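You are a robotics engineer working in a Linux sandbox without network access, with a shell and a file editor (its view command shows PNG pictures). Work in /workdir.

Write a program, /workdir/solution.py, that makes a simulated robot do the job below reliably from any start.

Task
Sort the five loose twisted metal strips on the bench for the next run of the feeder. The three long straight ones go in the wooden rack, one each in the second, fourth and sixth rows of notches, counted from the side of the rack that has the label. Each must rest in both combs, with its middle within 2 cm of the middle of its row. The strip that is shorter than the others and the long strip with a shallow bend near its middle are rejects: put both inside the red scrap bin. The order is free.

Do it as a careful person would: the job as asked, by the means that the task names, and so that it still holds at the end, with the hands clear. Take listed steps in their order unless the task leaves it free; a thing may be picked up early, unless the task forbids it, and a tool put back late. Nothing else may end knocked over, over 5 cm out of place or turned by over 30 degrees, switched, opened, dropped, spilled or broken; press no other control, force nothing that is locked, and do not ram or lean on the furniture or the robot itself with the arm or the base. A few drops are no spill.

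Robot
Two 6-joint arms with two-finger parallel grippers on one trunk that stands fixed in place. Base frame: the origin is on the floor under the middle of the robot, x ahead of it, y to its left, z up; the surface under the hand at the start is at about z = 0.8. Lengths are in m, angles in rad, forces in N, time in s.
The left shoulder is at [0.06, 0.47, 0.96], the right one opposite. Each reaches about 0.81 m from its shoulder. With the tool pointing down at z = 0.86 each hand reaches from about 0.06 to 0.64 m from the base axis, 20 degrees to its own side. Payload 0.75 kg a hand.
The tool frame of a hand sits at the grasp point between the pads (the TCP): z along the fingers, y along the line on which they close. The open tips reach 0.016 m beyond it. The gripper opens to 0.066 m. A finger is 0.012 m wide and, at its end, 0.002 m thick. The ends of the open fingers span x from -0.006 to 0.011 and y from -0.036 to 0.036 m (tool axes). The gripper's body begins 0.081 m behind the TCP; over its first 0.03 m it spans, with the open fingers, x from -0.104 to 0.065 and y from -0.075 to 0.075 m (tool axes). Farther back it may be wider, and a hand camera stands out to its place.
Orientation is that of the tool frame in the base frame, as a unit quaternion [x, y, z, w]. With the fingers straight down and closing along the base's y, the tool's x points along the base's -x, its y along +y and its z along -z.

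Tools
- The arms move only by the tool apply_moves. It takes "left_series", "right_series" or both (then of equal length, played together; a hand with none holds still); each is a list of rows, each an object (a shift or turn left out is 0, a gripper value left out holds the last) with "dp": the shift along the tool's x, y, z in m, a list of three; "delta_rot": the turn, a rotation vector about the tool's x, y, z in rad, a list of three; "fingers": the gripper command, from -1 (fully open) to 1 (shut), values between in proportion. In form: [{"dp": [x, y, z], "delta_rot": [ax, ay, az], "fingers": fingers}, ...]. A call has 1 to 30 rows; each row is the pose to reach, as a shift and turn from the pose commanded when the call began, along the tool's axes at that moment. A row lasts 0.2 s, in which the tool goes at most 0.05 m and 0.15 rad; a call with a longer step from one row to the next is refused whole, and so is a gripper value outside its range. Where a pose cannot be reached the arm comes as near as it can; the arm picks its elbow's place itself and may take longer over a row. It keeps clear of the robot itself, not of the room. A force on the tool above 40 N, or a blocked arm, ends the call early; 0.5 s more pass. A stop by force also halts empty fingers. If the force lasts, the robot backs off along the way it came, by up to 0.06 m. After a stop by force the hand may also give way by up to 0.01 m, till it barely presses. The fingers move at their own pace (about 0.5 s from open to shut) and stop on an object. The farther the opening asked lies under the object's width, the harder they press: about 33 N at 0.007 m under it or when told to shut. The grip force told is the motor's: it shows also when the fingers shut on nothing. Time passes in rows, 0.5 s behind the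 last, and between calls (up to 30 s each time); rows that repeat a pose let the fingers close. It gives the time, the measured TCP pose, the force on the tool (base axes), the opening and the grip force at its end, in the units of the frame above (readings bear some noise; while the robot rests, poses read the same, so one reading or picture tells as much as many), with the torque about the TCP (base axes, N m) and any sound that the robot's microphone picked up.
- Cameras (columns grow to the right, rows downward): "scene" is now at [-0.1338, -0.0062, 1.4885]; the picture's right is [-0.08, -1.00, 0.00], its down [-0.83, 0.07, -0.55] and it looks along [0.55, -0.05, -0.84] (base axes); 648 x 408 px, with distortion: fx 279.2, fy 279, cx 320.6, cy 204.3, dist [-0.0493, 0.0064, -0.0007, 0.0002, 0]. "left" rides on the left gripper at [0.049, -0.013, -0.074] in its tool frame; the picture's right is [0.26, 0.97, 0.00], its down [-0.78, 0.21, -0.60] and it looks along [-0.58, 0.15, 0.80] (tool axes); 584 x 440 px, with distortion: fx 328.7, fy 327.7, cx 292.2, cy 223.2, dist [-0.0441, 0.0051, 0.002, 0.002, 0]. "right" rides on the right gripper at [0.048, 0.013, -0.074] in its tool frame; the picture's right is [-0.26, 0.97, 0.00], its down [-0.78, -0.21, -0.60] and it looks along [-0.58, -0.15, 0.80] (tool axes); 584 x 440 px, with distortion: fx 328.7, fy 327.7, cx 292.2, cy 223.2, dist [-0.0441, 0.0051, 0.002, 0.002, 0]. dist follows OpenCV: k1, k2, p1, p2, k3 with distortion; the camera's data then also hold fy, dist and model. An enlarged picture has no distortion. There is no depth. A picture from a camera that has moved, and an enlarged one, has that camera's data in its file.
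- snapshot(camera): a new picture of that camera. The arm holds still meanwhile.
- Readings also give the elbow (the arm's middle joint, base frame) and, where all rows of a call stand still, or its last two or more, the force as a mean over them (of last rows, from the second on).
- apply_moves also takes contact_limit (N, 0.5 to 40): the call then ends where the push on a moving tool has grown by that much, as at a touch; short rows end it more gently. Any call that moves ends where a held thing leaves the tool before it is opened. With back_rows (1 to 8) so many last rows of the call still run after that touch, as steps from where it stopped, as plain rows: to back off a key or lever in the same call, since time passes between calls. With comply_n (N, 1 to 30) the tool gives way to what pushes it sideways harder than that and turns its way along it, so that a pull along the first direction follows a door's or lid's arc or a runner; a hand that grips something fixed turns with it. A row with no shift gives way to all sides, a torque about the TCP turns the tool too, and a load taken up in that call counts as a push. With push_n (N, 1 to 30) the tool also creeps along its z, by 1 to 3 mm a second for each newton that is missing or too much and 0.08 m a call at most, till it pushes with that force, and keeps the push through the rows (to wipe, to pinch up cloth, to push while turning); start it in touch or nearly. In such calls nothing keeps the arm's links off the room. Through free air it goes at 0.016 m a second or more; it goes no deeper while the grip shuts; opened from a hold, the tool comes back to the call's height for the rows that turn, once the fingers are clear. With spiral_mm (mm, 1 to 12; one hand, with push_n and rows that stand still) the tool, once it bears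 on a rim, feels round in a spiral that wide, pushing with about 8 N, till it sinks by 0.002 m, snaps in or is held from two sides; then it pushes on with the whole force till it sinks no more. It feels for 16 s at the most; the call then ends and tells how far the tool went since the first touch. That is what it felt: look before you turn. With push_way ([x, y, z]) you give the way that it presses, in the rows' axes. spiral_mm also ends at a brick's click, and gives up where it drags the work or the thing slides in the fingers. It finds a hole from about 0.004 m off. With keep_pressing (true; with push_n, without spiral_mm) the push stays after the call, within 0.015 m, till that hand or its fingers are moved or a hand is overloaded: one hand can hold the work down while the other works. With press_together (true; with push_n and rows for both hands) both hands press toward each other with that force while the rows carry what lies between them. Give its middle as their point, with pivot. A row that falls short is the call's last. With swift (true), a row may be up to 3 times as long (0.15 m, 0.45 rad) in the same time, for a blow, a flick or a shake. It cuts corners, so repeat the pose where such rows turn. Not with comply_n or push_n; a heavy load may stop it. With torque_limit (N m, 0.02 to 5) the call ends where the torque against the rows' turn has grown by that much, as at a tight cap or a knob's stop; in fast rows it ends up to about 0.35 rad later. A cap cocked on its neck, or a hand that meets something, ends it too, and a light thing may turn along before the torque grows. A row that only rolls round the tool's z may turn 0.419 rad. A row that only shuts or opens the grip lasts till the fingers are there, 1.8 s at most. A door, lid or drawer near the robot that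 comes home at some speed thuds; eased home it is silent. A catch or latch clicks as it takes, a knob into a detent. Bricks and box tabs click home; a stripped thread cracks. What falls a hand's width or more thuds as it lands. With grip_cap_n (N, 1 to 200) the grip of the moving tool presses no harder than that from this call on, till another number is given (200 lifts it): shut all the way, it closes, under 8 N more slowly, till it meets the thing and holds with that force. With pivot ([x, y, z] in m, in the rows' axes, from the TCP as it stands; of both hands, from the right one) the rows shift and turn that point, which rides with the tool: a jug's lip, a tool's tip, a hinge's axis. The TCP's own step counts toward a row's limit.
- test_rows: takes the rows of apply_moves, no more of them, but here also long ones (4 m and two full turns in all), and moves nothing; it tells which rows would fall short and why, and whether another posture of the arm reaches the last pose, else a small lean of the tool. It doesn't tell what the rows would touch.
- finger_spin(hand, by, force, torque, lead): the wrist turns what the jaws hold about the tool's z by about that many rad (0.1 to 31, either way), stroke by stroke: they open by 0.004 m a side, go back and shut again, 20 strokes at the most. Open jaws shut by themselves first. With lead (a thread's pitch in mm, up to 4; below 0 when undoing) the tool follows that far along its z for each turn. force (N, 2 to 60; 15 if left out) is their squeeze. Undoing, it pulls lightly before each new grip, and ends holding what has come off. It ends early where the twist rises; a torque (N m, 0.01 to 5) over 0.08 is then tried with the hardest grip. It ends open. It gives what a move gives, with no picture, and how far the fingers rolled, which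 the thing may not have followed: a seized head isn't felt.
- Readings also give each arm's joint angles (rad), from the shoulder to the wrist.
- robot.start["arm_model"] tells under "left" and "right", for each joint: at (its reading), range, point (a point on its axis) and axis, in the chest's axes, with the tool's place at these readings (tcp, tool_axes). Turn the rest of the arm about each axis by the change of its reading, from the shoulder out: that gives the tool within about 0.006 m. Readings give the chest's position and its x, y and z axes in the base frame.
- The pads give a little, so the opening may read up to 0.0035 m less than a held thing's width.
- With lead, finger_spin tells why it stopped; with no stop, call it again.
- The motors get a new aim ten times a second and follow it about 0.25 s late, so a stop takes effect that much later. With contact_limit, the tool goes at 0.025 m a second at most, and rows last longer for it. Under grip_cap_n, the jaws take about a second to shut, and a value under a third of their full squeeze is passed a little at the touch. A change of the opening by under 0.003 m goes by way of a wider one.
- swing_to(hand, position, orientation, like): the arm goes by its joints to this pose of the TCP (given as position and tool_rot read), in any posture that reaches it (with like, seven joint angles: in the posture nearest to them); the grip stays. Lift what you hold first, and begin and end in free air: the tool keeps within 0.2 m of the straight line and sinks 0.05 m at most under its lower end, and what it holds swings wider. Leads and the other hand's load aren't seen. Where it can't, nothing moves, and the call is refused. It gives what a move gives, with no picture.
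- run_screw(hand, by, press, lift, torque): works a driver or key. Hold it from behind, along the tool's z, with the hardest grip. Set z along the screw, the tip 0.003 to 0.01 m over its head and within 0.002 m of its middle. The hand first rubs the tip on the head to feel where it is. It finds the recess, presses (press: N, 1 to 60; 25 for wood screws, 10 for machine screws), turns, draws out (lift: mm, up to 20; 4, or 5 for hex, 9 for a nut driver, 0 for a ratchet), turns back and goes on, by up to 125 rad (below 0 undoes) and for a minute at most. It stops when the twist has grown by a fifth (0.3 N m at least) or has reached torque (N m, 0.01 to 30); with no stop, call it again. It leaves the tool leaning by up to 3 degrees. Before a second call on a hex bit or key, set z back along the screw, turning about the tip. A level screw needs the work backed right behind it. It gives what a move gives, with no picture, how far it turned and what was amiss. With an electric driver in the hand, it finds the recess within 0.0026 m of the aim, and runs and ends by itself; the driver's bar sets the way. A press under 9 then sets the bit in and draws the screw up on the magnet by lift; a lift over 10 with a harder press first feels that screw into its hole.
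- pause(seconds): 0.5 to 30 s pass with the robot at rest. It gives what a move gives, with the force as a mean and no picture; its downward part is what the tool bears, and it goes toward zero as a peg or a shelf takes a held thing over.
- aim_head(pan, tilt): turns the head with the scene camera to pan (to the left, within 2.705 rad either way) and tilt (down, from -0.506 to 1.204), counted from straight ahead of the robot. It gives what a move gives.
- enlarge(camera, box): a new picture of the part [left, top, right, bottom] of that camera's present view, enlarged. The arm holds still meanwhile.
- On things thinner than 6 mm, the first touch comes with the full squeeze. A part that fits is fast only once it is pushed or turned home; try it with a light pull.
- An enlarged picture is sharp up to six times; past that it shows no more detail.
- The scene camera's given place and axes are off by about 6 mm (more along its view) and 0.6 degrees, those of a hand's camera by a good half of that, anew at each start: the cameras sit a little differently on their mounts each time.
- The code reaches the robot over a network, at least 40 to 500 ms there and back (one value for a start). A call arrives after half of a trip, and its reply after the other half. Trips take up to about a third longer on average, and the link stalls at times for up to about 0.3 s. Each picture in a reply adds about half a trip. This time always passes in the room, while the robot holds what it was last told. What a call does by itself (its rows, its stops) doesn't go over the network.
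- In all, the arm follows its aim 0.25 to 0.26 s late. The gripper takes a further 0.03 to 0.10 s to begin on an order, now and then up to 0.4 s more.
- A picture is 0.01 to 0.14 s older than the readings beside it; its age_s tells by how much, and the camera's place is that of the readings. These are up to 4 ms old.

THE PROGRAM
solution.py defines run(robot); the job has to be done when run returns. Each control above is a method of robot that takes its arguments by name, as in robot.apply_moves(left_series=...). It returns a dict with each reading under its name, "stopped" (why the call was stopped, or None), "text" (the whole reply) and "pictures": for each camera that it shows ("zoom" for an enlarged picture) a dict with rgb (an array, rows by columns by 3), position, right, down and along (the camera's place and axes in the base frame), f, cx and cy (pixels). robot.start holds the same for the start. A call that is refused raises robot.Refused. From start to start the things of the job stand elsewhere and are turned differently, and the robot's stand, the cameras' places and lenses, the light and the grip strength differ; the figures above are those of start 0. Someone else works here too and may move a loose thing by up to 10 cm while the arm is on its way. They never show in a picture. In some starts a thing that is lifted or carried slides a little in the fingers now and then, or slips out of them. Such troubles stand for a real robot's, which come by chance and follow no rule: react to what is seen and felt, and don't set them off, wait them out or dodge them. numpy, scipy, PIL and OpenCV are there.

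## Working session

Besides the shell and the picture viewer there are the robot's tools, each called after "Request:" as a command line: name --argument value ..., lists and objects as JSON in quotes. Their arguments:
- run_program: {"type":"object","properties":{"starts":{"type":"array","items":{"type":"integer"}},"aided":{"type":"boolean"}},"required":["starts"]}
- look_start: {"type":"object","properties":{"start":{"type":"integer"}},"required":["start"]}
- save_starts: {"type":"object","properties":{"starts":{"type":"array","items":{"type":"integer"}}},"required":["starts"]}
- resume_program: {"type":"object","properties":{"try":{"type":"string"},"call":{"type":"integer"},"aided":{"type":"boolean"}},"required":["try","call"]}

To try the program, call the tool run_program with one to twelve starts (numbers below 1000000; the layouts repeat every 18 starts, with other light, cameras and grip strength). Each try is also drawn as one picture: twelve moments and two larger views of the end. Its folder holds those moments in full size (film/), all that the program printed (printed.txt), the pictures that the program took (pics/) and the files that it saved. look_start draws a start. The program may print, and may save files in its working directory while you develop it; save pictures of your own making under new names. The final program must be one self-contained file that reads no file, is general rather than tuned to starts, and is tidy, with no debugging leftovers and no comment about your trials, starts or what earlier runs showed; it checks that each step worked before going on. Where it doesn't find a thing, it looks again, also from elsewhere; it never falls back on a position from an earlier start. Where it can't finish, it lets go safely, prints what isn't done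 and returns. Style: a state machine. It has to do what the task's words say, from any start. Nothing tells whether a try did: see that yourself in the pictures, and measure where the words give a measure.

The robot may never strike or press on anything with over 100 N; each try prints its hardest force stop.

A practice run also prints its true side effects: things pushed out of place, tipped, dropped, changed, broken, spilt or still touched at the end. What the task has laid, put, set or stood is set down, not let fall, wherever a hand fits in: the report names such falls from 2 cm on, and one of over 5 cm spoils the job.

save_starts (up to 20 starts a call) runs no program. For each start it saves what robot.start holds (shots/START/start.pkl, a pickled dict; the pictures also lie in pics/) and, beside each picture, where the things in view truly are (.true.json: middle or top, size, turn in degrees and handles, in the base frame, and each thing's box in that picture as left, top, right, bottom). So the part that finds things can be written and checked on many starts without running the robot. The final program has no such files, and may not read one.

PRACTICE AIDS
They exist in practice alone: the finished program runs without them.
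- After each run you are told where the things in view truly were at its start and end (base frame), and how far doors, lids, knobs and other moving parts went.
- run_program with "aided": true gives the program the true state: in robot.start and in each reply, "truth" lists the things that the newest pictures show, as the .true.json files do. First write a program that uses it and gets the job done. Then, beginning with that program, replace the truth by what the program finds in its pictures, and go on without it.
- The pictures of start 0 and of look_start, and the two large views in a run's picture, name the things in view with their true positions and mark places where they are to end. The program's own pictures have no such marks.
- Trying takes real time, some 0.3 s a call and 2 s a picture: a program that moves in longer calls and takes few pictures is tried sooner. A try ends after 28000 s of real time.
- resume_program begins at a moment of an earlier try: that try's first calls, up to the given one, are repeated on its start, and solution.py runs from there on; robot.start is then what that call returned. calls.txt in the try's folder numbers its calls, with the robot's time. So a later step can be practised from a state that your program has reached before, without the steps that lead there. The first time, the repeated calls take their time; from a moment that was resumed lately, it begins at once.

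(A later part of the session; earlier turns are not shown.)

```bash
cd /workdir && cat src/c_models.py src/d_strips.py
```

```text
# ---------------------------------------------------------------- rack, bin, feeder and gripper

def hidden(points, eye, boxes):
    """Which points have one of the boxes, given as (middle, half size), between them and the eye."""
    ray = (eye - points)[:, None]
    ray = np.where(np.abs(ray) < 1e-9, 1e-9, ray)
    near = (boxes[:, 0] - boxes[:, 1] - points[:, None]) / ray
    far = (boxes[:, 0] + boxes[:, 1] - points[:, None]) / ray
    enter, leave = np.minimum(near, far).max(2), np.maximum(near, far).min(2)
    return ((leave > enter) & (leave > 0.005)).any(1)


def plate(half, height):
    """Close-set points on a level rectangle."""
    return grid(*(np.linspace(-h, h, round(h / 0.0006)) for h in half), [height]).reshape(-1, 3)


class Fixture:
    """A thing of known shape that stands on the bench at place = (x, y, yaw)."""

    def __init__(self, place):
        self.place = np.array(place, float)

    @property
    def pose(self):
        return standing(self.place)

    def hulls(self):
        return [carry(self.pose, self.CORNERS)]

    def local(self, points):
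        return carry(invert(self.pose), points)

    def surrounds(self, points):
        return np.all(np.abs(self.local(points)[..., :2]) < self.CORNERS[-1, :2])

    def heading(self, strip):
        """The yaw, in its own axes, at which a strip lies along it after the least turn."""
        return np.copysign(np.pi / 2, strip.pose[:3, 0] @ self.pose[:3, 1])

    def fit(self, view, camera, covariance, guesses):
        """Fit the unknowns x by its outline as seen from camera(x); None if the picture doesn't show it so."""
        edges = carry(self.pose, self.edges(self.local(view.pose[:3, 3])))
        edges = edges[:, view.shows(view.pixels(edges[0]), -60)]
        if edges.shape[1] < 30:
            return None
        fit = Fit(Outline(view, *self.contrast(view), lambda x: view.pixels(edges, camera(x))), covariance, guesses)
        return fit if fit.share > 0.52 and fit.support > 25 else None

    def sighted(self, view):
        """Where a picture shows it, be it at its place or moved; None if nowhere."""
        def fit_near(guess, spread):
            fit = guess.fit(view, lambda x: guess.pose @ invert(standing(guess.place + x)) @ view.pose,
                            np.diag(np.square(spread * np.array([1, 1, 4]))), 2000)
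            return (fit.support, guess.place + fit.x) if fit else (0, None)

        results, found = [fit_near(self, 0.004)], self.find(view)
        if found:
            found.place[2] += np.pi * round((self.place[2] - found.place[2]) / np.pi)
            results.append(fit_near(found, 0.015))
        return max(results, key=lambda result: result[0])[1]


class Rack(Fixture):
    """Rows run along its y; they are counted from the label, which is at its -x side."""

    TEETH = [np.array([NOTCH_PITCH * k, y, TOOTH_TOP]) for y in (-COMB_Y, COMB_Y) for k in range(-3, 4)]
    BOXES = np.array(
        [((0, y, NOTCH_FLOOR / 2), (BOARD_HALF[0], COMB_HALF, NOTCH_FLOOR / 2)) for y in (-COMB_Y, COMB_Y)]
        + [(top * [1, 1, 0.5], (TOOTH_HALF, COMB_HALF, TOOTH_TOP / 2)) for top in TEETH])
    EDGES = np.hstack([rectangle(Z * BOARD_TOP, BOARD_HALF), rectangle(X * LABEL_X + Z * BOARD_TOP, LABEL_HALF)]
                      + [rectangle(top, (TOOTH_HALF, COMB_HALF)) for top in TEETH])
    CORNERS = corners((*BOARD_HALF, TOOTH_TOP / 2), Z * TOOTH_TOP / 2)

    def edges(self, eye):
        return self.EDGES[:, ~hidden(self.EDGES[0], eye, self.BOXES)]

    @staticmethod
    def contrast(view):
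        return view.light / 60, grow(view.dark | view.red, 7) | ~grow(view.wood, 9)

    def tops(self):
        points = plate(BOARD_HALF, BOARD_TOP)
        comb = np.abs(np.abs(points[:, 1]) - COMB_Y) < COMB_HALF
        tooth = np.abs((points[comb, 0] / NOTCH_PITCH + 0.5) % 1 - 0.5) < TOOTH_HALF / NOTCH_PITCH
        points[comb, 2] = np.where(tooth, TOOTH_TOP, NOTCH_FLOOR)
        return carry(self.pose, points)

    @staticmethod
    def seat(row):
        """The middle of a strip that rests in a row, in the rack's axes."""
        return np.array([(row - 3.5) * NOTCH_PITCH, 0, NOTCH_FLOOR + STRIP_RADIUS])

    def row_of(self, strip):
        """The asked row in which a straight strip rests, centred and down in both combs; else None."""
        rests = self.local(strip.axis([-COMB_Y, COMB_Y]))
        for row in ROWS:
            across, along, up = (rests - self.seat(row)).T
            if strip.kind == "straight" and np.hypot(across, up).max() < 0.0045 and abs(along.mean()) < 0.015:
                return row
        return None

    @classmethod
    def find(cls, view):
        """The wooden patch of the board's size, turned so that its label has the print."""
        points = bench_grid(BENCH_Z + 0.015, 0.004)
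        pixels = view.pixels(points)
        mask = np.uint8((sample(view.wood, pixels) > 0.5) & view.shows(pixels))
        mask = solid(cv2.morphologyEx(mask, cv2.MORPH_CLOSE, disc(5)), 9)
        count, labels = cv2.connectedComponents(np.uint8(mask))
        for label in range(1, count):
            middle, sides, degrees = cv2.minAreaRect(np.float32(points[labels == label][:, :2]))
            if np.all(np.abs(np.sort(sides) - 2 * np.array(BOARD_HALF)) < 0.06):
                yaw = np.radians(degrees) + (np.pi / 2 if sides[0] > sides[1] else 0)
                return cls((*middle, yaw))
        return None

    def print_share(self, view, side):
        """How much of the place for a label, at this side of the board, is printed on."""
        patch = grid(np.linspace(-0.005, 0.005, 9), np.linspace(-0.04, 0.04, 70), [BOARD_TOP])
        light = sample(view.light, view.pixels(carry(self.pose, patch - X * side * LABEL_X)))
        return np.abs(np.diff(light, axis=1)).mean()


class Bin(Fixture):
    """An open box, long along its y."""

    CORNERS = corners((*BIN_HALF, BIN_TOP / 2), Z * BIN_TOP / 2)

    @staticmethod
    def edges(eye):
        """The silhouette: the rims of far walls, the feet of near walls and the corners between them."""
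        half = np.array([*BIN_HALF, 0])
        walls = [(X, Y), (Y, -X), (-X, -Y), (-Y, X)]
        facing = [(eye - out * half) @ out > 0 for out, _ in walls]
        parts = []
        for k, (out, side) in enumerate(walls):
            span = side * (half - 1.5 * BIN_CORNER)
            if facing[k]:
                foot = out * (half - BIN_FOOT) + Z * BIN_FOOT
                normal = unit(np.cross(side, eye - foot))
                normal *= np.sign(normal @ (out - Z))
                middle = foot + BIN_FOOT * normal
            else:
                normal, middle = out + Z * 0.1, out * half + Z * BIN_TOP
                normal = unit(np.cross(side, eye - middle))
                normal *= np.sign(normal @ (out + Z))
            parts.append(edge(middle - span, middle + span, normal, 0.006))
            if facing[k] != facing[(k + 1) % 4]:
                axis = (out + side) * (half - BIN_CORNER)
                normal = unit(np.cross(Z, eye - axis))
                normal *= np.sign(normal @ (out + side))
                line = axis + BIN_CORNER * normal
                parts.append(edge(line + Z * 0.015, line + Z * (BIN_TOP - 0.008), normal, 0.006))
        return np.hstack(parts)

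    @staticmethod
    def contrast(view):
        excess = blur(view.rgb[..., 0] - view.rgb[..., 1], 0.7)
        return np.clip(excess / 60, -1, 1.6), grow(view.dark | solid(view.wood, 5), 7)

    def tops(self):
        points = plate(BIN_HALF, BIN_WALL)
        points[np.any(np.abs(points[:, :2]) > np.array(BIN_HALF) - BIN_WALL, axis=1), 2] = BIN_TOP
        return carry(self.pose, points)

    def holds(self, strip):
        return self.surrounds(strip.axis(strip.stations(spare=0.05))) and strip.middle[2] < BENCH_Z + BIN_TOP / 2

    @classmethod
    def find(cls, view):
        """The place whose silhouette best covers the largest red patch."""
        patch, points = largest(solid(view.red, 5)), bench_grid(BENCH_Z + BIN_TOP / 2, 0.01)
        under = points[sample(patch, view.pixels(points)) > 0.5]
        if not len(under):
            return None
        target = np.float32(cv2.convexHull(cv2.findNonZero(np.uint8(patch))))

        def overlap(place):
            hull = cv2.convexHull(np.float32(view.pixels(carry(standing(place), cls.CORNERS))))
            common = cv2.intersectConvexConvex(hull, target)[0]
            return common / (cv2.contourArea(hull) + cv2.contourArea(target) - common)

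        place = max((np.r_[under.mean(0)[:2], yaw] for yaw in np.arange(-1.6, 1.6, 0.1)), key=overlap)
        for step in (0.016, 0.008, 0.004, 0.002):
            place = max(place + grid(*[np.arange(-2, 3)] * 3).reshape(-1, 3) * step * [1, 1, 4], key=overlap)
        return cls(place) if overlap(place) > 0.75 else None


class Feeder:
    """The space to keep out of behind the bin: the feeder and its signal tower, whose green lamp is at lamp."""

    LAMP_Z, TOWER_HALF, TOWER_TOP = BENCH_Z + 0.222, (0.03, 0.03), BENCH_Z + 0.33
    BODY_MIDDLE, BODY_HALF, BODY_TOP = (0.053, -0.25, 0), (0.05, 0.17), BENCH_Z + 0.45

    def __init__(self, lamp):
        self.lamp = lamp * [1, 1, 0]

    def tops(self):
        return self.lamp + np.vstack([plate(self.TOWER_HALF, self.TOWER_TOP) + X * 0.012,
                                      plate(self.BODY_HALF, self.BODY_TOP) + self.BODY_MIDDLE])

    @classmethod
    def find(cls, view):
        points = bench_grid(cls.LAMP_Z, 0.004, (0.4, 0.9), (-0.2, 0.7))
        pixels = view.pixels(points)
        lamp = largest(solid((sample(view.green, pixels) > 0.5) & view.shows(pixels), 5))
        return cls(points[lamp].mean(0)) if lamp.any() else None


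def bench_grid(height, step, xs=WORK_X, ys=WORK_Y):
    return grid(np.arange(*xs, step), np.arange(*ys, step), [height])[:, :, 0]


def finger_point(side, opening, depth, front, outer):
    """A point on one of a finger's four long edges, depth behind its tip, in the tool's axes."""
    x = 0.0099 + 0.187 * depth if front else -0.0002 - 0.349 * depth
    y = opening / 2 + (0.479 if outer else 0.088) * depth
    return np.array([x, side * y, TIP_Z - depth])


def fingertip_edges(opening):
    """The fingertips' silhouette as the hand's camera sees it."""
    parts = []
    for side in (-1, 1):
        def at(depth, front, outer):
            return finger_point(side, opening, depth, front, outer)
        parts += [edge(at(0, True, False) - X * 0.001, at(0, False, False) + X * 0.001, (0, -side, 1), 0.001),
                  edge(at(0.002, False, False), at(0.03, False, False), (-1, -side, 0), 0.002),
                  edge(at(0.002, True, True), at(0.025, True, True), (1, 0.3 * side, 1), 0.0015)]
    return np.hstack(parts)


def finger_points(side, opening, length=0.09):
    """Points that span a finger from its tip on, in the tool's axes."""
    points = np.array([finger_point(side, opening, depth, front, outer) + Y * side * 0.002 * outer
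                       for depth in np.linspace(0, length, 23)
                       for front in (False, True) for outer in (False, True)])
    return np.clip(points, (-0.03, -opening / 2 - 0.03, -1), (0.03, opening / 2 + 0.03, 1))


def box_edges(low, high, step):
    axes = [np.linspace(a, b, int(np.ceil((b - a) / step)) + 1) for a, b in zip(low, high)]
    points = grid(*axes).reshape(-1, 3)
    return points[(np.isclose(points, low) | np.isclose(points, high)).sum(1) >= 2]


# The gripper's body in the tool's axes: rail, rail's middle, bracket, camera and wrist.
BODY_PARTS = [box_edges((-0.024, -0.075, -0.106), (0.024, 0.075, -0.081), 0.008),
              box_edges((-0.036, -0.035, -0.106), (0.036, 0.035, -0.081), 0.015),
              box_edges((-0.112, -0.023, -0.136), (-0.036, 0.023, -0.090), 0.010),
              box_edges((0.040, -0.025, -0.097), (0.066, 0.025, -0.068), 0.010),
              box_edges((-0.032, -0.032, -0.200), (0.032, 0.032, -0.106), 0.011)]
BODY = np.vstack(BODY_PARTS)

# ---------------------------------------------------------------- strips

class Strip:
    """A twisted tape along the x of its pose, with a flat tab at one end.

    From the knee to the other end it turns toward its y by the angle kink.
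    """

    # Likely sizes of the six parts of a change (see changed).
    STILL = (0.001, 0.0005, 0.002, 0.005, 0.1, 0.01)
    SIGHTED = (0.003, 0.0003, 0.001, 0.03, 0.3, 0.1)
    NEARED = (0.003, 0.001, 0.004, 0.015, 0.2, 0.01)
    HELD = (0.002, 0.003, 0.05, 0.06, 0.3, 0.02)
    SLIPPED = (0.003, 0.005, 0.2, 0.1, 0.5, 0.02)
    LAID = (0.004, 0.004, 0.03, 0.025, 0.5, 0.03)
    LEAST_MATCH, GOOD_MATCH, NEARBY = 0.24, 0.34, (-0.035, 0, 0.035)

    def __init__(self, pose, length=LONG, kink=0.0, phase=0.0, tab=1, knee=KNEE):
        self.pose, self.length, self.kink, self.phase, self.tab, self.knee = pose, length, kink, phase, tab, knee

    @property
    def middle(self):
        return self.pose[:3, 3]

    @property
    def level(self):
        """Its pose, rolled so that its y is level."""
        return lying(*carry(self.pose, [-X, X]))

    @property
    def level_phase(self):
        """The angle of the tape's width at its middle, counted from level."""
        return np.arctan2(*(self.across(0.0) @ self.level[:3, :3])[:0:-1])

    def slant(self, s):
        """By how much the kink turns the tape aside at a station, seen from above."""
        return np.diff(self.axis([s - 0.01, s + 0.01]), axis=0)[0] @ self.level[:3, 1] / 0.02

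    @property
    def surroundings(self):
        """The corners of a box around it, with room to spare."""
        return carry(self.pose, corners((LONG / 2 + 0.035, 0.018, 0.018)))

    @property
    def kind(self):
        return "short" if self.length == SHORT else "bent" if abs(self.kink) > 0.07 else "straight"

    @property
    def raised(self):
        """Whether it lies on something other than the bench."""
        return self.axis()[:, 2].max() > BENCH_Z + STRIP_RADIUS + 0.004

    def carried(self, motion):
        return Strip(motion @ self.pose, self.length, self.kink, self.phase, self.tab)

    def changed(self, x, pivot=0.0):
        """x: shift along its y and z, turn about its y and z at the station pivot, change of phase and of kink."""
        pose = self.pose @ frame((pivot, x[0], x[1]), rot((0, x[2], x[3]))) @ frame(-X * pivot)
        return Strip(pose, self.length, self.kink + x[5] * (self.length != SHORT), self.phase + x[4], self.tab, self.knee)

    def slid(self, way, knee=KNEE):
        """The same twist, with the ends farther along."""
        return Strip(self.pose @ frame(X * way), self.length, self.kink, self.phase + TWIST * way, self.tab, knee)

    def stations(self, step=0.008, spare=0.0):
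        half = self.length / 2 - spare
        return np.linspace(-half, half, round(2 * half / step) + 1)

    def axis(self, s=None):
        s = self.stations() if s is None else np.asarray(s, float)
        aside = self.kink * np.maximum(-self.tab * s - self.knee, 0)
        return carry(self.pose, s[..., None] * X + aside[..., None] * Y)

    def distance(self, other):
        """How far another strip's middle is from its axis."""
        return np.linalg.norm(self.axis() - other.middle, axis=1).min()

    def across(self, s):
        """The direction of the tape's width."""
        twisted = self.tab * np.minimum(self.tab * np.asarray(s), self.length / 2 - TAB)
        angle = (self.phase + TWIST * twisted)[..., None]
        return (np.cos(angle) * Y + np.sin(angle) * Z) @ self.pose[:3, :3].T

    def rims(self, s):
        """Points on both edges of the tape."""
        return self.axis(s) + np.multiply.outer((-STRIP_RADIUS, STRIP_RADIUS), self.across(s))

    def tops(self):
        angle = np.linspace(0, np.pi, 24)[:, None]
        arch = STRIP_RADIUS * (np.cos(angle) * self.level[:3, 1] + np.sin(angle) * Z)
        return (self.axis(self.stations(0.0012))[:, None] + arch).reshape(-1, 3)

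    def hulls(self):
        """Two convex sets of points that together enclose it."""
        angle = np.linspace(0, 2 * np.pi, 12, endpoint=False)[:, None]
        ring = STRIP_RADIUS * (np.cos(angle) * self.pose[:3, 1] + np.sin(angle) * self.pose[:3, 2])
        return [(self.axis([-self.tab * self.knee, end * self.length])[:, None] + ring).reshape(-1, 3) for end in (-0.5, 0.5)]

    def traced(self, view, s):
        """The rims in a picture: their pixels, and how many pixels they go on in a millimetre."""
        pixels = view.pixels(self.rims(np.r_[s, s + 0.001])).reshape(2, 2, -1, 2)
        return np.stack([pixels[:, 0], pixels[:, 1] - pixels[:, 0]]).reshape(2, -1, 2)

    def support(self, view):
        """How well its outline lies on edges, beyond what straight edges give it by chance; and how much is in sight."""
        def scored(pixels, directions):
            weights = view.sees(pixels) * np.linalg.norm(directions, axis=1) ** 0.5
            return view.agreement(pixels[None], directions)[0] * weights, weights

        ends = self.rims(np.array([-0.5, 0.5]) * self.length)
        across = np.linspace(*ends, 11)[1:-1].reshape(-1, 3)
        step = np.tile(unit(ends[1] - ends[0]), (9, 1)) * 0.001
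        tips = view.pixels(across), view.pixels(across + step) - view.pixels(across)
        scores, weights = scored(*np.hstack([self.traced(view, self.stations(0.002, 0.001)), tips]))
        out_of_step = Strip(self.pose, np.inf, self.kink, self.phase + np.pi / 2, self.tab, self.knee)
        chances = scored(*out_of_step.traced(view, self.stations(0.002, -HALF_TWIST / 2)))[0].reshape(2, -1).sum(0)
        return scores.sum() - np.convolve(chances, np.ones(20) / 20, "valid").clip(0).sum(), weights.sum()

    def match(self, views):
        """About 0.4 on tape, near 0 on other things."""
        support, weight = np.sum([self.support(view) for view in views], axis=0)
        return support / (weight + 20)

    def gain(self, views, level):
        """A score that grows with the length of tape that it covers, and falls where its match is under a level."""
        return np.sum([self.support(view) for view in views], axis=0) @ (1, -level)

    def fitted(self, views, spread, pivot=0.0, count=300):
        """This strip moved onto its rims in the pictures. spread: the likely size of each part of changed()."""
        random, spread, s = np.random.default_rng(0), np.array(spread), self.stations(0.003)
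        best, doubt = np.zeros(6), np.eye(6)
        for number in (5 * count, *[count] * 9):
            changes = random.normal(size=(number, 6)) @ np.linalg.cholesky(doubt).T
            scores = -0.5 * ((best + changes) ** 2).sum(1)
            for view in views:
                here, slopes = jacobian(lambda x: self.changed(x * spread, pivot).traced(view, s), best, 0.02)
                seen = view.sees(here[0])
                if seen.sum() > 5:
                    scale = np.linalg.norm(here[1, seen], axis=1)
                    moves = np.moveaxis(np.float32(slopes[:, seen]) @ np.float32(changes.T), -1, 1)
                    sigma = min(0.4 * moves[0, :20].std(), 3 * np.median(scale) + 1)
                    scores += view.agreement(*(np.float32(here[:, None, seen]) + moves), sigma) @ scale ** 0.5
            leaders = changes[np.argsort(-scores)[:count // 12]]
            best, doubt = best + leaders.mean(0), 1.1 * np.cov(leaders.T) + 0.1 * doubt
        return self.changed(best * spread, pivot)

    def sought(self, views, spread, tries, pivot=0.0):
        """The best of several fits, all but one begun from guesses scattered around this strip."""
        guesses = np.random.default_rng(0).normal(size=(tries, 6)) * spread * 1.5
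        guesses[0] = 0
        return max((self.changed(x, pivot).fitted(views, spread, pivot) for x in guesses),
                   key=lambda strip: strip.match(views))

    def with_ends(self, views, reach):
        """This strip slid along itself to where its ends show."""
        level = 0.55 * max(self.match(views), Strip.LEAST_MATCH)
        ways = np.arange(-reach, reach + 1e-6, 0.002)
        gains = [self.slid(way, KNEE + self.tab * way).gain(views, level) - abs(way) / 0.01 for way in ways]
        return self.slid(ways[np.argmax(gains)])

    def measured(self, views, ways):
        """This strip with the length, ends and kink that fit best; its middle is sought about some stations."""
        views = [view for view in views if self.in_sight([view]) > 0.1] or views
        level, choices = 0.55 * max(self.match(views), Strip.LEAST_MATCH), []
        for way, length, tab in itertools.product(ways, (SHORT, LONG), (-1, 1)):
            leg = self.axis([way, way + 0.1 * tab][::tab])
            guess = Strip(frame(self.axis(way), lying(*leg)[:3, :3]), length, 0, self.level_phase + TWIST * way, tab)
            choices.append(guess.fitted(views, Strip.SIGHTED, count=120).with_ends(views, 0.024))
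        best = max(choices, key=lambda strip: strip.gain(views, level))
        return best.fitted(views, Strip.SIGHTED).with_ends(views, 0.012).fitted(views, Strip.STILL)

    def rested(self, views, relief):
        """This strip moved along the first view's rays to where it rests on things and has the right size."""
        eye = views[0].pose[:3, 3]
        heights = options(*[np.arange(0, 0.14, 0.004)] * 2) + BENCH_Z + STRIP_RADIUS
        rays = carry(self.pose, np.outer((-0.5, 0.5), X * self.length)) - eye
        ends = eye + rays[:, None] * ((heights - eye[2]) / rays[:, 2:])[..., None]
        sunk = relief.depth(np.linspace(*ends, 160)[5:-5] - Z * STRIP_RADIUS, [0])[0].reshape(3, 50, -1).max(1)
        resting = (sunk.max(0) < 0.0022) & (sunk[::2].min(0) > -0.0022)
        choices = [Strip(lying(*pair), self.length, self.kink, self.level_phase, self.tab)
                   for pair in np.swapaxes(ends, 0, 1)[resting]]
        return max(choices + [self], key=lambda strip: strip.match(views) - 0.06 * (strip is self) - strip.middle[2] / 2)

    def in_sight(self, views):
        """The share of its rims that is in some picture and not masked out."""
        return np.any([view.sees(view.pixels(self.rims(self.stations(0.004)))) for view in views], axis=0).mean()


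def lying(start, end):
    """The pose whose x runs from start to end, with its y level."""
    along = unit(end - start)
    aside = unit(np.cross(Z, along))
    return frame((start + end) / 2, np.column_stack([along, aside, np.cross(along, aside)]))


def turn_maps(view, points, yaws):
    """For each yaw and each point: how well one turn of tape, flat at that point, fits the picture."""
    pixels = view.pixels(points)
    seen = view.sees(pixels)
    slopes = np.float32([view.pixels(points[seen] + 0.001 * axis) - pixels[seen] for axis in (X, Y, Z)]) * 1000
    sigma = 0.0015 * np.median(np.linalg.norm(slopes[:2], axis=2))
    s, maps = np.linspace(-0.45, 0.45, 10) * HALF_TWIST, np.zeros((len(yaws), *seen.shape))
    for layer, yaw in zip(maps, yaws):
        rims, ahead = (np.float32(Strip(frame(axes=rot(Z * yaw))).rims(s + way)).reshape(-1, 3) for way in (0, 0.001))
        at, directions = np.float32(pixels[seen]) + np.tensordot(rims, slopes, 1), np.tensordot(ahead - rims, slopes, 1)
        parts = zip(np.array_split(at, 4, axis=1), np.array_split(directions, 4, axis=1))
        layer[seen] = np.concatenate([view.agreement(*part, sigma).mean(0) for part in parts])
    return maps


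def sightings(view, height, xs, ys, step=0.003):
    """Level pieces of tape at a height, wherever a picture shows five turns in a row; the likeliest first."""
    points = bench_grid(height, step, xs, ys)
    if view.sees(view.pixels(points)).sum() < 100:
        return []
    maps = turn_maps(view, points, np.arange(12) * np.pi / 12)
    best = maps.max(0)
    peaks = np.argwhere((best >= cv2.dilate(best, disc(3))) & (best > 0.15))
    yaws = np.arange(0, np.pi, 0.02)
    row = np.multiply.outer(np.arange(-5, 6) * HALF_TWIST / 2 / step, [np.cos(yaws), np.sin(yaws)])
    rows, columns = np.moveaxis(peaks[:, None, :, None] + row, 2, 0)
    layers = np.broadcast_to(np.rint(yaws * 12 / np.pi) % 12, rows.shape)
    fits = map_coordinates(maps, [layers, rows, columns], order=1)
    scores = np.sort(fits[:, 1::2], axis=1)[:, :-1].mean(1) - np.maximum(fits[:, ::2].mean(1), 0)
    return [Strip(frame(points[tuple(peaks[k])], rot(Z * yaws[scores[k].argmax()])), 5 * HALF_TWIST)
            for k in np.argsort(-scores.max(1))[:150] if scores[k].max() > 0.1]


def identify(piece, views, relief):
    """The whole strip to which a sighted piece of tape belongs; None if the pictures don't bear it out."""
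    piece = piece.fitted(views, Strip.SIGHTED)
    if piece.match(views) < Strip.LEAST_MATCH - 0.05:
        return None
    strip = piece.measured(views, np.arange(-2, 3) * HALF_TWIST).rested(views, relief).measured(views, [0])
    return strip if strip.match(views) > Strip.LEAST_MATCH and strip.in_sight(views) > 0.4 else None
```

```bash
cd /workdir && cat dev/sm.sh; cat dev/mk.sh; sh dev/sm.sh 017 2>&1 | cut -c1-200 | head -80; ls runs/017_start8
```

```text
# summary of traces: only what is unusual
for d in /workdir/runs/$1_start*; do echo "== $(basename $d)"; grep "!!\|MOVED\|OFF\|STOP\|SOUND\|LOOSE\|track\|search\|stand_by\|let_go" $d/trace.txt | cut -c1-210 | head -${2:-12}; done
cd /workdir; if [ "$1" = final ]; then cat src/[a-z]_*.py > solution.py; else cat src/[a-z]_*.py dev/harness.py > solution.py; fi; python -m py_compile solution.py; python -m pyflakes solution.py 2>/dev/null
== 017_start11
100 191s c7 lift w5.9 h[28.2  3.1 11.5] y7.8 p-1.1 m0.27 sho(245,150,834 y92.7 p2) Tsh(244,199,836 y93) OFF 
105 204s c5 align w5.9 h[15.8  1.1 10.1] y6.4 p-2.6 m0.29 sho(578,159,954 y92.8 p1) Tsh(580,224,953 y91) rel lean[26 -2] z823 OFF 
111 229s c0 lay sho(245,119,809 y97.8 p0) m0.20 Tbe(373,119,809 y98) !! the strip has shifted in the fingers
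126 233s c6 lift w2.8 h[41.2 14.6 -4.6] y31.5 p-21.9 m0.29 sho(580,195,971 y78.6 p23) Tsh(581,224,987 y90) OFF 
131 243s c7 align w2.8 h[40.3 12.2 -7.4] y23.2 p-35.0 m0.37 sho(567,125,954 y101.4 p8) Tsh(566,158,956 y101) rel lean[-12 -28] z834 OFF 
   track Rack 0.06496780241884917
242 443s c2 stand_by  
351 616s c0 carry  !! injected drop
367 657s c7 inspect str(504,-274,837 y82.5 p-3) m0.44 LOOSE Ttw(507,-273,837 y83) 
== 017_start16
217 376s c0 carry  !! injected drop
235 420s c7 inspect str(663,-331,837 y86.4 p3) m0.41 LOOSE Ttw(666,-333,838 y86) 
   track Rack 0.06877842792058257
318 532s c2 stand_by  
332 562s c0 lay str(628,-328,834 y90.3 p-0) m0.47 Ttw(629,-331,833 y90) RACK MOVED [-2.  0.  0.] 
   track Rack 0.0024554753202336004
386 636s c0 lay str(565,-328,833 y89.8 p0) m0.49 Ttw(571,-328,833 y89) RACK MOVED [ 5. -1. -1.] 
   track Rack 0.00558692962685258
== 017_start6
103 202s c0 carry  !! injected drop
215 421s c0 approach str(410,-267,810 y90.0 p0) r RowGoal6 lean[0 0] h[-10.2  -0.3   8.5] y1 m0.11 Ttw(431,-325,809 y90) !! the strip is no longer where it was
244 478s c0 carry  !! injected drop
260 523s c10 inspect str(581,-296,832 y90.6 p0) m0.38 LOOSE Ttw(580,-295,833 y90) 
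281 560s c0 grasp w7.8 h[15.1 -2.7  4. ] y0.1 p0.1 RACK MOVED [-3. -1.  0.] 
   track Rack 0.0029887298867140124
297 591s c0 lay str(584,-279,839 y90.1 p-0) m0.40 Ttw(582,-279,833 y90) RACK MOVED [4. 2. 0.] 
   track Rack 0.0019331018669222562
== 017_start8
155 267s c0 carry  !! injected drop
158 270s c0 recover  !! the left arm cannot reach a pose
195 335s c0 lay ben(640,-233,834 y90.0 p-0) m0.41 Ttw(643,-229,833 y90) RACK MOVED [4. 1. 0.] 
   track Rack 0.004336919490375715
251 407s c0 lay str(584,-233,834 y89.6 p0) m0.44 Ttw(589,-230,833 y90) RACK MOVED [6. 0. 0.] 
   track Rack 0.006585143741819929
296 458s c0 carry  !! injected drop
358 569s c8 search  R[6, 4, 2] B2 
calls.txt
film
film.png
log.pkl
pics
printed.txt
solution.py
trace.txt
```

```bash
cd /workdir && cut -c1-170 runs/017_start8/trace.txt | head -90
```

```text
1 10s c2 locate  
12 105s c14 calibrate off rack [-0.6 -3.6] bin [ 2.7 -3.1] 
71 105s c48 survey str(349,-281,809 y89.6 p0) str(270,-267,809 y89.6 p0) str(440,-287,809 y89.8 p0) ben(371,66,809 y97.0 p0) sho(263,177,809 y94.0 p-0) R[] B0 
85 105s c2 choose sho(263,177,809 y94.0 p-0) l BinGoal lean[0 0] h[ 2.2 -0.1  9. ] y2 m0.49 Tsh(260,177,809 y94) 
85 165s c2 approach sho(263,177,809 y93.9 p0) l BinGoal lean[0 0] h[ 1.7 -0.1  9. ] y2 m0.46 Tsh(260,177,809 y94) 
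   end miss [-0.7  1.3 -0.4] [ 0.4  0.3 -0.1] F [-6.6, 9.7, 3.9]
93 174s c0 grasp w7.8 h[0.2 0.5 8.5] y2.2 p0.5 
98 174s c2 lift w7.8 h[-0.1 -0.7  8. ] y0.3 p-0.2 m0.46 sho(262,178,836 y95.5 p1) Tsh(260,179,836 y96) 
102 180s c0 carry  
103 180s c3 align w7.7 h[ 0.1 -0.9  8.1] y0.7 p-0.4 m0.43 sho(575,207,960 y89.2 p1) Tsh(572,210,959 y90) rel lean[26  0] z823 
   end miss [ 1.5 -1.5  1.4] [ 0.  -0.3  0. ] F [2.3, -0.8, 5.3]
109 204s c0 lay sho(577,205,821 y89.7 p-0) m0.50 Tsh(574,208,813 y90) 
124 228s c6 check_bin sho(578,204,813 y89.4 p-0) Tsh(574,208,813 y90) 
131 228s c4 survey str(349,-281,809 y89.6 p0) str(270,-267,809 y89.6 p0) str(440,-287,809 y89.8 p0) ben(371,66,809 y97.0 p0) R[] B1 
135 228s c3 choose ben(371,66,809 y97.0 p0) l BinGoal lean[12  1] h[-22.3  -3.1  11. ] y7 m0.40 Tbe(378,68,809 y97) 
135 248s c3 approach ben(371,66,809 y96.8 p0) l BinGoal lean[12  1] h[-24.3  -3.2  10.9] y6 m0.42 Tbe(378,68,809 y97) 
   end miss [ 0.2  0.3 -0.4] [-0.2 -0.  -0. ] F [-5.3, 9.3, 3.4]
146 257s c0 grasp w6.9 h[-24.6  -3.4  10.5] y6.5 p-0.3 
151 257s c3 lift w6.9 h[-24.9  -2.   11.4] y3.1 p-1.2 m0.46 ben(374,68,838 y100.4 p0) Tbe(381,71,838 y100) 
   INJECT drop at [495.  144.7 973.1]
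155 267s c0 carry  !! injected drop
158 270s c0 recover  !! the left arm cannot reach a pose
161 270s c0 recover  
161 277s c9 survey str(349,-281,809 y89.6 p0) str(270,-267,809 y89.6 p0) str(440,-287,809 y89.8 p0) R[] B1 
167 277s c1 choose str(440,-287,809 y89.8 p0) r RowGoal6 lean[4 0] h[29.6  1.6  9.6] y4 m0.10 Ttw(441,-285,809 y90) 
167 302s c3 approach str(440,-287,809 y89.3 p0) r RowGoal6 lean[4 0] h[29.9  1.7  9.6] y4 m0.48 Ttw(441,-285,809 y90) 
   end miss [ 0.3  0.1 -0.3] [-0.  -0.1 -0.1] F [2.3, 1.0, 6.3]
179 311s c0 grasp w7.3 h[30.   1.9  9.3] y3.6 p0.0 
184 311s c3 lift w7.3 h[30.2  0.5  8.1] y2.0 p-0.6 m0.45 str(440,-286,840 y90.8 p-0) Ttw(441,-284,839 y91) 
188 317s c0 carry  
189 317s c3 align w7.2 h[30.5  1.1  6.9] y2.2 p-1.0 m0.47 ben(635,-233,859 y89.0 p0) Ttw(637,-229,857 y90) rel lean[35  0] z833 
   end miss [-0.9  0.8  1.7] [-0.3  0.2  0.2] F [-5.4, -1.2, 7.7]
195 335s c0 lay ben(640,-233,834 y90.0 p-0) m0.41 Ttw(643,-229,833 y90) RACK MOVED [4. 1. 0.] 
   track Rack 0.004336919490375715
209 346s c5 inspect str(643,-233,832 y89.8 p0) m0.41 ok Ttw(643,-229,833 y90) 
218 346s c7 survey str(349,-281,809 y89.6 p0) str(270,-267,809 y89.6 p0) R[6] B1 
222 346s c1 choose str(349,-281,809 y89.6 p0) r RowGoal4 lean[0 0] h[-11.5  -0.6   9. ] y2 m0.10 Ttw(350,-280,809 y90) 
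222 371s c3 approach str(349,-281,810 y89.5 p0) r RowGoal4 lean[0 0] h[-11.6  -0.6   9. ] y2 m0.46 Ttw(350,-280,809 y90) 
   end miss [1.8 1.  1.7] [ 0.3 -0.5 -0. ] F [-9.5, -5.4, 3.3]
233 380s c0 grasp w6.7 h[-10.6   1.3  10.8] y2.3 p-0.3 
238 380s c2 lift w6.7 h[-8.1 -1.4 11.5] y4.3 p-0.3 m0.43 str(351,-284,836 y87.8 p0) Ttw(352,-281,836 y88) 
   INJECT slide 0.0066
242 388s c0 carry  
245 388s c2 align w6.5 h[-10.5  -1.7  11.2] y5.2 p1.1 m0.42 str(584,-229,863 y89.4 p2) Ttw(584,-227,863 y90) rel lean[27 -1] z833 
   end miss [ 0.7 -0.2  1.9] [ 0.   0.  -0.2] F [3.2, 1.6, 6.0]
251 407s c0 lay str(584,-233,834 y89.6 p0) m0.44 Ttw(589,-230,833 y90) RACK MOVED [6. 0. 0.] 
   track Rack 0.006585143741819929
266 419s c5 inspect str(588,-234,833 y89.9 p-0) m0.27 ok Ttw(589,-230,833 y90) 
275 419s c7 survey str(270,-267,809 y89.6 p0) R[6, 4] B1 
279 419s c1 choose str(270,-267,809 y89.6 p0) r RowGoal2 lean[0 0] h[-10.7  -0.5   8.9] y2 m0.13 Ttw(272,-266,809 y90) 
279 441s c2 approach str(271,-267,810 y89.4 p0) r RowGoal2 lean[0 0] h[-10.8  -0.6   9.1] y2 m0.46 Ttw(272,-266,809 y90) 
   end miss [-0.5  0.  -0.1] [0.3 0.  0.3] F [1.2, -0.2, 5.6]
287 449s c0 grasp w7.6 h[-10.7  -1.1   9.1] y2.7 p-0.3 
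292 449s c3 lift w7.6 h[-10.5  -0.9   9.9] y0.8 p-0.4 m0.45 str(269,-268,836 y92.2 p-1) Ttw(269,-268,836 y93) 
   INJECT drop at [ 386.4 -243.6  860.6]
296 458s c0 carry  !! injected drop
299 463s c0 recover  
303 471s c19 survey str(385,-233,809 y91.9 p0) R[6, 4] B1 
312 471s c1 choose str(385,-233,809 y91.9 p0) r RowGoal2 lean[0 0] h[-11.5  -0.7   9.2] y3 m0.12 Ttw(386,-231,809 y92) 
312 503s c3 approach str(386,-233,810 y91.7 p0) r RowGoal2 lean[0 0] h[-11.3  -0.6   9.1] y2 m0.46 Ttw(386,-231,809 y92) 
   end miss [ 0.1  0.3 -0.1] [ 0.2  0.1 -0.2] F [-8.6, -6.6, 3.1]
320 512s c0 grasp w7.9 h[-10.9  -0.5   9. ] y2.2 p-0.2 
325 512s c3 lift w7.9 h[-10.8  -1.2  10.2] y1.1 p-0.3 m0.46 str(383,-233,833 y92.4 p-0) Ttw(383,-232,833 y93) 
329 518s c0 carry  
330 518s c3 align w7.6 h[-10.6  -0.7   9.8] y1.3 p-0.6 m0.50 str(527,-232,862 y89.7 p-0) Ttw(527,-230,862 y90) rel lean[10  0] z833 
   end miss [ 0.9 -1.7  1.2] [ 0.  -0.  -0.2] F [1.5, 0.3, 5.8]
336 533s c0 lay str(530,-235,833 y89.8 p0) m0.47 Ttw(529,-232,833 y90) 
346 543s c6 inspect str(528,-235,833 y89.7 p-0) m0.39 ok Ttw(529,-232,833 y90) 
354 543s c6 survey  R[6, 4, 2] B1 
358 543s c0 choose str(530,-235,833 y89.8 p0) r RowGoal2 lean[0 0] h[   0.9 -144.2  -14.4] y4 m0.09 Ttw(529,-232,833 y90) 
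358 569s c8 search  R[6, 4, 2] B2 
364 569s c2 survey  R[6, 4, 2] B2 
368 569s c0 choose str(530,-235,833 y89.8 p0) r RowGoal2 lean[0 0] h[   0.9 -144.2  -14.4] y4 m0.36 Ttw(529,-232,833 y90) 
368 569s c0 recover  
```

```bash
cd /workdir && cut -c1-190 runs/017_start11/trace.txt | sed -n 4,36p; cat dev/faults.py; cat dev/harness.py
```

```text
87 116s c2 choose sho(234,198,809 y97.9 p0) l BinGoal lean[0 0] h[ 0.7 -0.1  9.1] y2 m0.50 Tsh(236,197,809 y98) 
   INJECT move
87 182s c2 approach sho(245,119,809 y97.8 p0) l BinGoal lean[0 0] h[-2.2 -0.2  9. ] y2 m0.25 Tsh(236,197,809 y98) 
   end miss [0.7 0.  1.3] [-0.1  0.   0.2] F [-6.1, 10.3, 3.6]
95 191s c0 grasp w5.9 h[-2.1 -0.9 10.3] y2.5 p-0.1 
100 191s c7 lift w5.9 h[28.2  3.1 11.5] y7.8 p-1.1 m0.27 sho(245,150,834 y92.7 p2) Tsh(244,199,836 y93) OFF 
104 204s c0 carry  
105 204s c5 align w5.9 h[15.8  1.1 10.1] y6.4 p-2.6 m0.29 sho(578,159,954 y92.8 p1) Tsh(580,224,953 y91) rel lean[26 -2] z823 OFF 
111 229s c0 lay sho(245,119,809 y97.8 p0) m0.20 Tbe(373,119,809 y98) !! the strip has shifted in the fingers
125 229s c0 recover  
125 233s c0 rise  
126 233s c6 lift w2.8 h[41.2 14.6 -4.6] y31.5 p-21.9 m0.29 sho(580,195,971 y78.6 p23) Tsh(581,224,987 y90) OFF 
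130 243s c0 carry  
131 243s c7 align w2.8 h[40.3 12.2 -7.4] y23.2 p-35.0 m0.37 sho(567,125,954 y101.4 p8) Tsh(566,158,956 y101) rel lean[-12 -28] z834 OFF 
137 255s c0 carry  
138 255s c3 align w2.7 h[ 65.6  25.  -19.1] y25.9 p-32.4 m0.59 sho(488,200,975 y88.9 p-3) Tsh(490,202,975 y90) rel lean[ -5 -26] z838 
144 261s c0 carry  
145 261s c3 align w2.7 h[ 67.2  25.5 -20.4] y26.2 p-32.0 m0.68 sho(495,170,963 y90.8 p0) Tsh(498,169,962 y92) rel lean[ -7 -26] z836 
   end miss [ 0.6 -0.2 -1. ] [0.1 0.  0. ] F [2.3, -0.1, 5.4]
151 287s c0 lay sho(491,169,832 y90.8 p0) m0.41 Tsh(495,167,813 y92) 
164 310s c6 check_bin sho(494,166,813 y91.9 p-0) Tsh(495,167,813 y92) 
170 310s c4 survey str(204,-274,809 y89.8 p0) str(329,-322,809 y89.9 p0) str(422,-326,809 y89.9 p0) ben(380,119,809 y97.3 p-0) R[] B1 
174 310s c2 choose ben(380,119,809 y97.3 p-0) l BinGoal lean[16  2] h[-13.5  -2.4  11.4] y8 m0.41 Tbe(373,119,809 y98) 
174 328s c2 approach ben(381,120,808 y97.4 p0) l BinGoal lean[16  2] h[-16.6  -2.9  11.4] y8 m0.43 Tbe(373,119,809 y98) 
   end miss [ 1.1 -1.3  0.9] [-0.4 -0.2  0.1] F [-5.0, 5.8, 3.5]
182 338s c0 grasp w5.5 h[-14.9  -3.9  12.1] y8.3 p-0.2 
187 338s c5 lift w5.5 h[-19.2  -2.9  13.9] y7.8 p-1.3 m0.42 ben(384,115,834 y98.0 p1) Tbe(376,116,837 y97) 
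   INJECT slide 0.0051
191 351s c0 carry  
194 351s c3 align w4.8 h[-14.8  -1.5  16.3] y7.8 p-4.3 m0.52 ben(582,145,955 y92.0 p3) Tbe(572,144,958 y86) rel lean[22 -4] z823 
   end miss [-0.5  0.3  1. ] [ 0.1  0.1 -0. ] F [-8.8, 6.5, 6.5]
200 375s c0 lay ben(575,140,821 y90.7 p0) m0.49 Tbe(563,138,813 y85) 
211 396s c8 check_bin ben(568,139,813 y84.9 p0) sho(493,167,813 y91.7 p0) Tbe(563,138,813 y85) Tsh(496,167,813 y92) 

# ---- dev fault injection
import os as _os, re as _re
FAULTS={}
#LIST#
def _inject():
    m=_re.findall(r'start(\d+)',_os.getcwd()); 
    return int(m[-1]) if m else None
_run0=run
def run(robot):
    n=_inject()
    if n is None:
        T=[t for t in robot.start['truth'] if 'short' in t['name']][0]; n=min(SIG,key=lambda k:np.linalg.norm(np.array(SIG[k])-T['centre'][:2]))
    plan=dict(FAULTS.get(n%18,{})); print('faults',n%18,plan)
    c0,a0=Job.carry,Job.approach
    def carry_(j):
        f=plan.get(j.picks); arm=j.arm; cell=j.cell
        if f and f[0]=='drop':
            del plan[j.picks]
            path=cell.planner(arm,[cell.feeder]).way(shifted(j.release_pose,Z*j.goal.hover),j.held.axis())
            P=np.array([arm.tool(q)[:3,3] for q in path]); d=np.r_[0,np.cumsum(np.linalg.norm(np.diff(P,axis=0),axis=1))]
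            k=max(2,int(np.searchsorted(d,f[1]*d[-1]))); arm.follow(path[:k]); arm.grip(0.035); arm.grip(0)
            j.robot.say('   INJECT drop at',arm.tool()[:3,3]*1e3); arm.command,arm.stopped=None,True
            raise Setback('injected drop')
        if f and f[0]=='slide':
            del plan[j.picks]
            arm.read(j.robot.apply_moves(**{arm.hand+'_series':[{'fingers':1.0}]*f[2]},grip_cap_n=f[1]))
            arm.read(j.robot.apply_moves(**{arm.hand+'_series':[{'fingers':1.0}]*3},grip_cap_n=200)); j.robot.say('   INJECT slide',arm.opening)
        if f and f[0]=='goal':
            del plan[j.picks]; fx=j.goal.fixture; b=fx.pose; fx.place=fx.place+f[1]; cell.sighted[fx]=cell.sighted[fx]+f[1]
            for s in cell.strips:
                if np.all(np.abs(carry(invert(b),s.middle)[:2])<fx.CORNERS[-1,:2]): s.pose=fx.pose@invert(b)@s.pose
            j.robot.say('   INJECT goal'); j.plan_release()
        return c0(j)
    def approach_(j):
        f=plan.get(j.picks)
        if f and f[0]=='move':
            del plan[j.picks]; M=frame(j.strip.middle+[*f[1][:2],0],rot(Z*f[1][2]))@frame(-j.strip.middle)
            j.strip.pose=M@j.strip.pose; j.grasp_pose=M@j.grasp_pose; j.robot.say('   INJECT move')
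        return a0(j)
    carry_.__name__='carry'; approach_.__name__='approach'
    Job.carry,Job.approach=carry_,approach_
    _run0(robot)

# ---- dev harness
import pickle as _pk, time as _tm, traceback as _tb, functools as _ft
np.set_printoptions(linewidth=200,suppress=True,precision=1)
class Rec:
    def __init__(s, robot):
        s._r=robot; s.start=robot.start; s.Refused=robot.Refused; s.log=[('start',{},robot.start)]; s.truth=robot.start.get('truth'); s.t=0; s.f=open('trace.txt','w')
    def __getattr__(s,name):
        f=getattr(s._r,name)
        def call(**kw):
            r=f(**kw); s.log.append((name,kw,r)); s.t=r.get('time',s.t)
            if r.get('truth'): s.truth=r['truth']
            if r.get('stopped'): s.say('   STOP',r['stopped'])
            for k in r:
                if 'sound' in k and r[k]: s.say('   SOUND',r[k])
            return r
        return call
    def note(s,*a): s.log.append(('note',a,{}))
    def say(s,*a): print(*a,file=s.f,flush=True)
def _d(s):
    a=s.pose[:3,0]*np.sign(s.pose[1,0])
    return f"{s.kind[:3]}({s.middle[0]*1e3:.0f},{s.middle[1]*1e3:.0f},{s.middle[2]*1e3:.0f} y{np.degrees(np.arctan2(a[1],a[0])):.1f} p{np.degrees(a[2]):.0f})"
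def _T(R,near=None):
    T=[t for t in R.truth or [] if 'twisted' in t['name']]
    if near is not None and T: T=[min(T,key=lambda t:np.linalg.norm(t['centre']-near))]
    return ' '.join(f"T{t['name'][:2]}({t['centre'][0]*1e3:.0f},{t['centre'][1]*1e3:.0f},{t['centre'][2]*1e3:.0f} y{t['yaw']%180:.0f})" for t in T)
def _rack(R):
    g=[t for t in R.truth or [] if 'fourth rack' in t['name']]
    if g: R.rk=np.r_[np.array(g[0]['top'][:2])*1e3,g[0]['yaw']]
    return R.__dict__.get('rk')
def run(robot):
    R=Rec(robot); last={}
    v0=Cell.view
    def view(c,viewer,picture):
        first=viewer not in c.tints; v=v0(c,viewer,picture)
        if not first: R.note('view',last.get('state'),v.pose,v.bench_tint,np.packbits(v.covered),viewer.tool() if viewer in c.arms else None,c.rack.place.copy() if c.rack else np.zeros(3),c.bin.place.copy() if c.bin else np.zeros(3),dict(truth=R.truth,strip=J.strip and dict(J.strip.__dict__),held=J.held and dict(J.held.__dict__),tool=J.arm and J.arm.tool()))
        return v
    Cell.view=view
    m0=Strip.match
    def match(s,vs): last['m']=m0(s,vs); return last['m']
    Strip.match=match
    mv0=Arm.move
    def move(a,pose,speed=0.012,learn=True):
        mv0(a,pose,speed,learn)
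        if not learn: g=gap(pose,a.tool()); R.say('   end miss',g[:3]*1e3,np.degrees(g[3:]),'F',a.reply[a.hand+'_force'])
    Arm.move=move
    t0=Cell.track
    def track(c,f,v,least=0.0):
        w=t0(c,f,v,least)
        if w is None or w>.0015: R.say('   track',type(f).__name__,w)
        return w
    Cell.track=track
    def wrap(name):
        f=getattr(Job,name)
        @_ft.wraps(f)
        def g(j):
            last['state']=name; c=j.cell; r0=_rack(R); t=_tm.process_time(); n=len(R.log); err=''
            try: return f(j)
            except Exception as e: err='!! '+str(e)[:70]; raise
            finally:
                x=''
                if name=='check_bin': x=' '.join(map(_d,c.binned))+' '+' '.join(_T(R,s.middle) for s in c.binned)
                if name in('survey','search'): x=' '.join(map(_d,c.loose))+f' R{list(c.racked)} B{len(c.binned)}'
                if name=='calibrate' and R.truth:
                    T0={t['name']:t for t in R.start['truth']}
                    x=f"off rack {(carry(c.rack.pose,c.rack.seat(4))-T0['fourth rack groove']['top'])[:2]*1e3} bin {(c.bin.place[:2]-T0['red scrap bin']['centre'][:2])*1e3}"
                if name in('choose','approach') and j.grasp_pose is not None and j.goal and j.strip:
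                    h=invert(j.grasp_pose)@j.strip.pose; x=f"{_d(j.strip)} {j.arm.hand[0]} {type(j.goal).__name__}{getattr(j.goal,'row','')} lean{np.int32(np.degrees(j.grasp_pose[:2,2]))} h{h[:3,3]*1e3} y{np.degrees(h[1,0]/h[0,0]):.0f} m{last.get('m',0):.2f} "+_T(R,j.strip.middle)
                if name in('grasp','lift','align') and j.held:
                    h=j.held.pose; s=j.held.carried(j.arm.tool()); x=f"w{j.arm.opening*1e3:.1f} h{h[:3,3]*1e3} y{np.degrees(h[1,0]/h[0,0]):.1f} p{np.degrees(h[2,0]/h[0,0]):.1f}"
                    if name!='grasp': x+=f" m{last['m']:.2f} {_d(s)} {_T(R,s.middle)}"
                    if name=='align': x+=f" rel lean{np.int32(np.degrees(j.release_pose[:2,2]))} z{(j.release_pose@h)[2,3]*1e3:.0f}"
                if name=='lay': x=_d(j.strip)+f" m{last['m']:.2f} "+_T(R,j.strip.middle)
                if name=='inspect' and c.strips:
                    s=min(c.strips,key=lambda s:np.linalg.norm(s.middle-j.strip.middle)); x=f"{_d(s)} m{last['m']:.2f} {'LOOSE' if s in c.loose else 'ok'} {_T(R,s.middle)}"
                if name in('lift','align') and j.held and not err:
                    T=[t for t in R.truth or [] if 'twisted' in t['name']]; s=j.held.carried(j.arm.tool())
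                    if T and min(np.linalg.norm(t['centre']-s.middle) for t in T)>.014: x+=' OFF'
                if name in('calibrate','lay','check_bin','survey','grasp'):
                    b=[np.r_[np.array(t['centre'][:2])*1e3,t['yaw']] for t in R.truth or [] if t['name']=='red scrap bin']
                    if b:
                        if 'bin' in last and np.abs(b[0]-last['bin']).max()>2.5: x+=f" BIN MOVED {b[0]-last['bin']}"
                        last['bin']=b[0]
                r1=_rack(R)
                if r0 is not None and r1 is not None and np.abs(r1-r0).max()>1.5: x+=f' RACK MOVED {r1-r0}'
                R.say(f'{n} {R.t:.0f}s c{_tm.process_time()-t:.0f} {name}',x,err)
        setattr(Job,name,g)
    for n in 'locate calibrate survey choose approach grasp lift carry align stand_by lay inspect check_bin search recover rise let_go'.split(): wrap(n)
    J=Job.__new__(Job); J.strip=J.held=J.arm=None; J.__init__(R)
    try: J.run()
    except Exception: print(_tb.format_exc()[-1500:])
    finally: _pk.dump(R.log,open('log.pkl','wb')); print('picks',J.picks,'time',R.t)
```

```bash
cd /workdir && ls dev && ls runs | awk -F_ '{print $1}' | uniq -c | tr '\n' ' ' && grep -l "packbits\|unpackbits" dev/*.py; nproc; df -h /workdir | tail -1
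```

```text
base.py
c1.py
cal0.pkl
cal7.pkl
d1.py
d2.py
e1.py
e2.py
e3.py
e4.py
e5.py
ed20.py
ed21.py
ex1.py
ex2.py
ex3.py
ex4.py
ex5.py
fault_list.txt
faults.py
g1.py
g10.py
g2.py
g3.py
g4.py
g5.py
g6.py
g7.py
g8.py
g9.py
harness.py
i1.py
k1.py
k2.py
k3.py
k4.py
k5.py
k6.py
k7.py
k8.py
k9.py
lib.py
m1.py
m10.py
m11.py
m12.py
m13.py
m2.py
m3.py
m4.py
m5.py
m6.py
m7.py
m8.py
m9.py
mk.sh
mkf.py
mont.py
o.png
p1.py
p1b.py
p1c.py
p2.py
rec.py
s1.py
s2.py
s3.py
show.py
sm.sh
sub.py
t1.py
t2.py
t3.py
v1.py
vis0.py
x1.py
      1 002       3 003       2 004       1 005       2 006       3 007       1 008       4 009       1 010       1 011       2 012       6 013      12 014       6 015       8 016       4 017 dev/ex5.py
dev/harness.py
dev/lib.py
2
/dev/vda        252G  7.1G   75G   9% /
```

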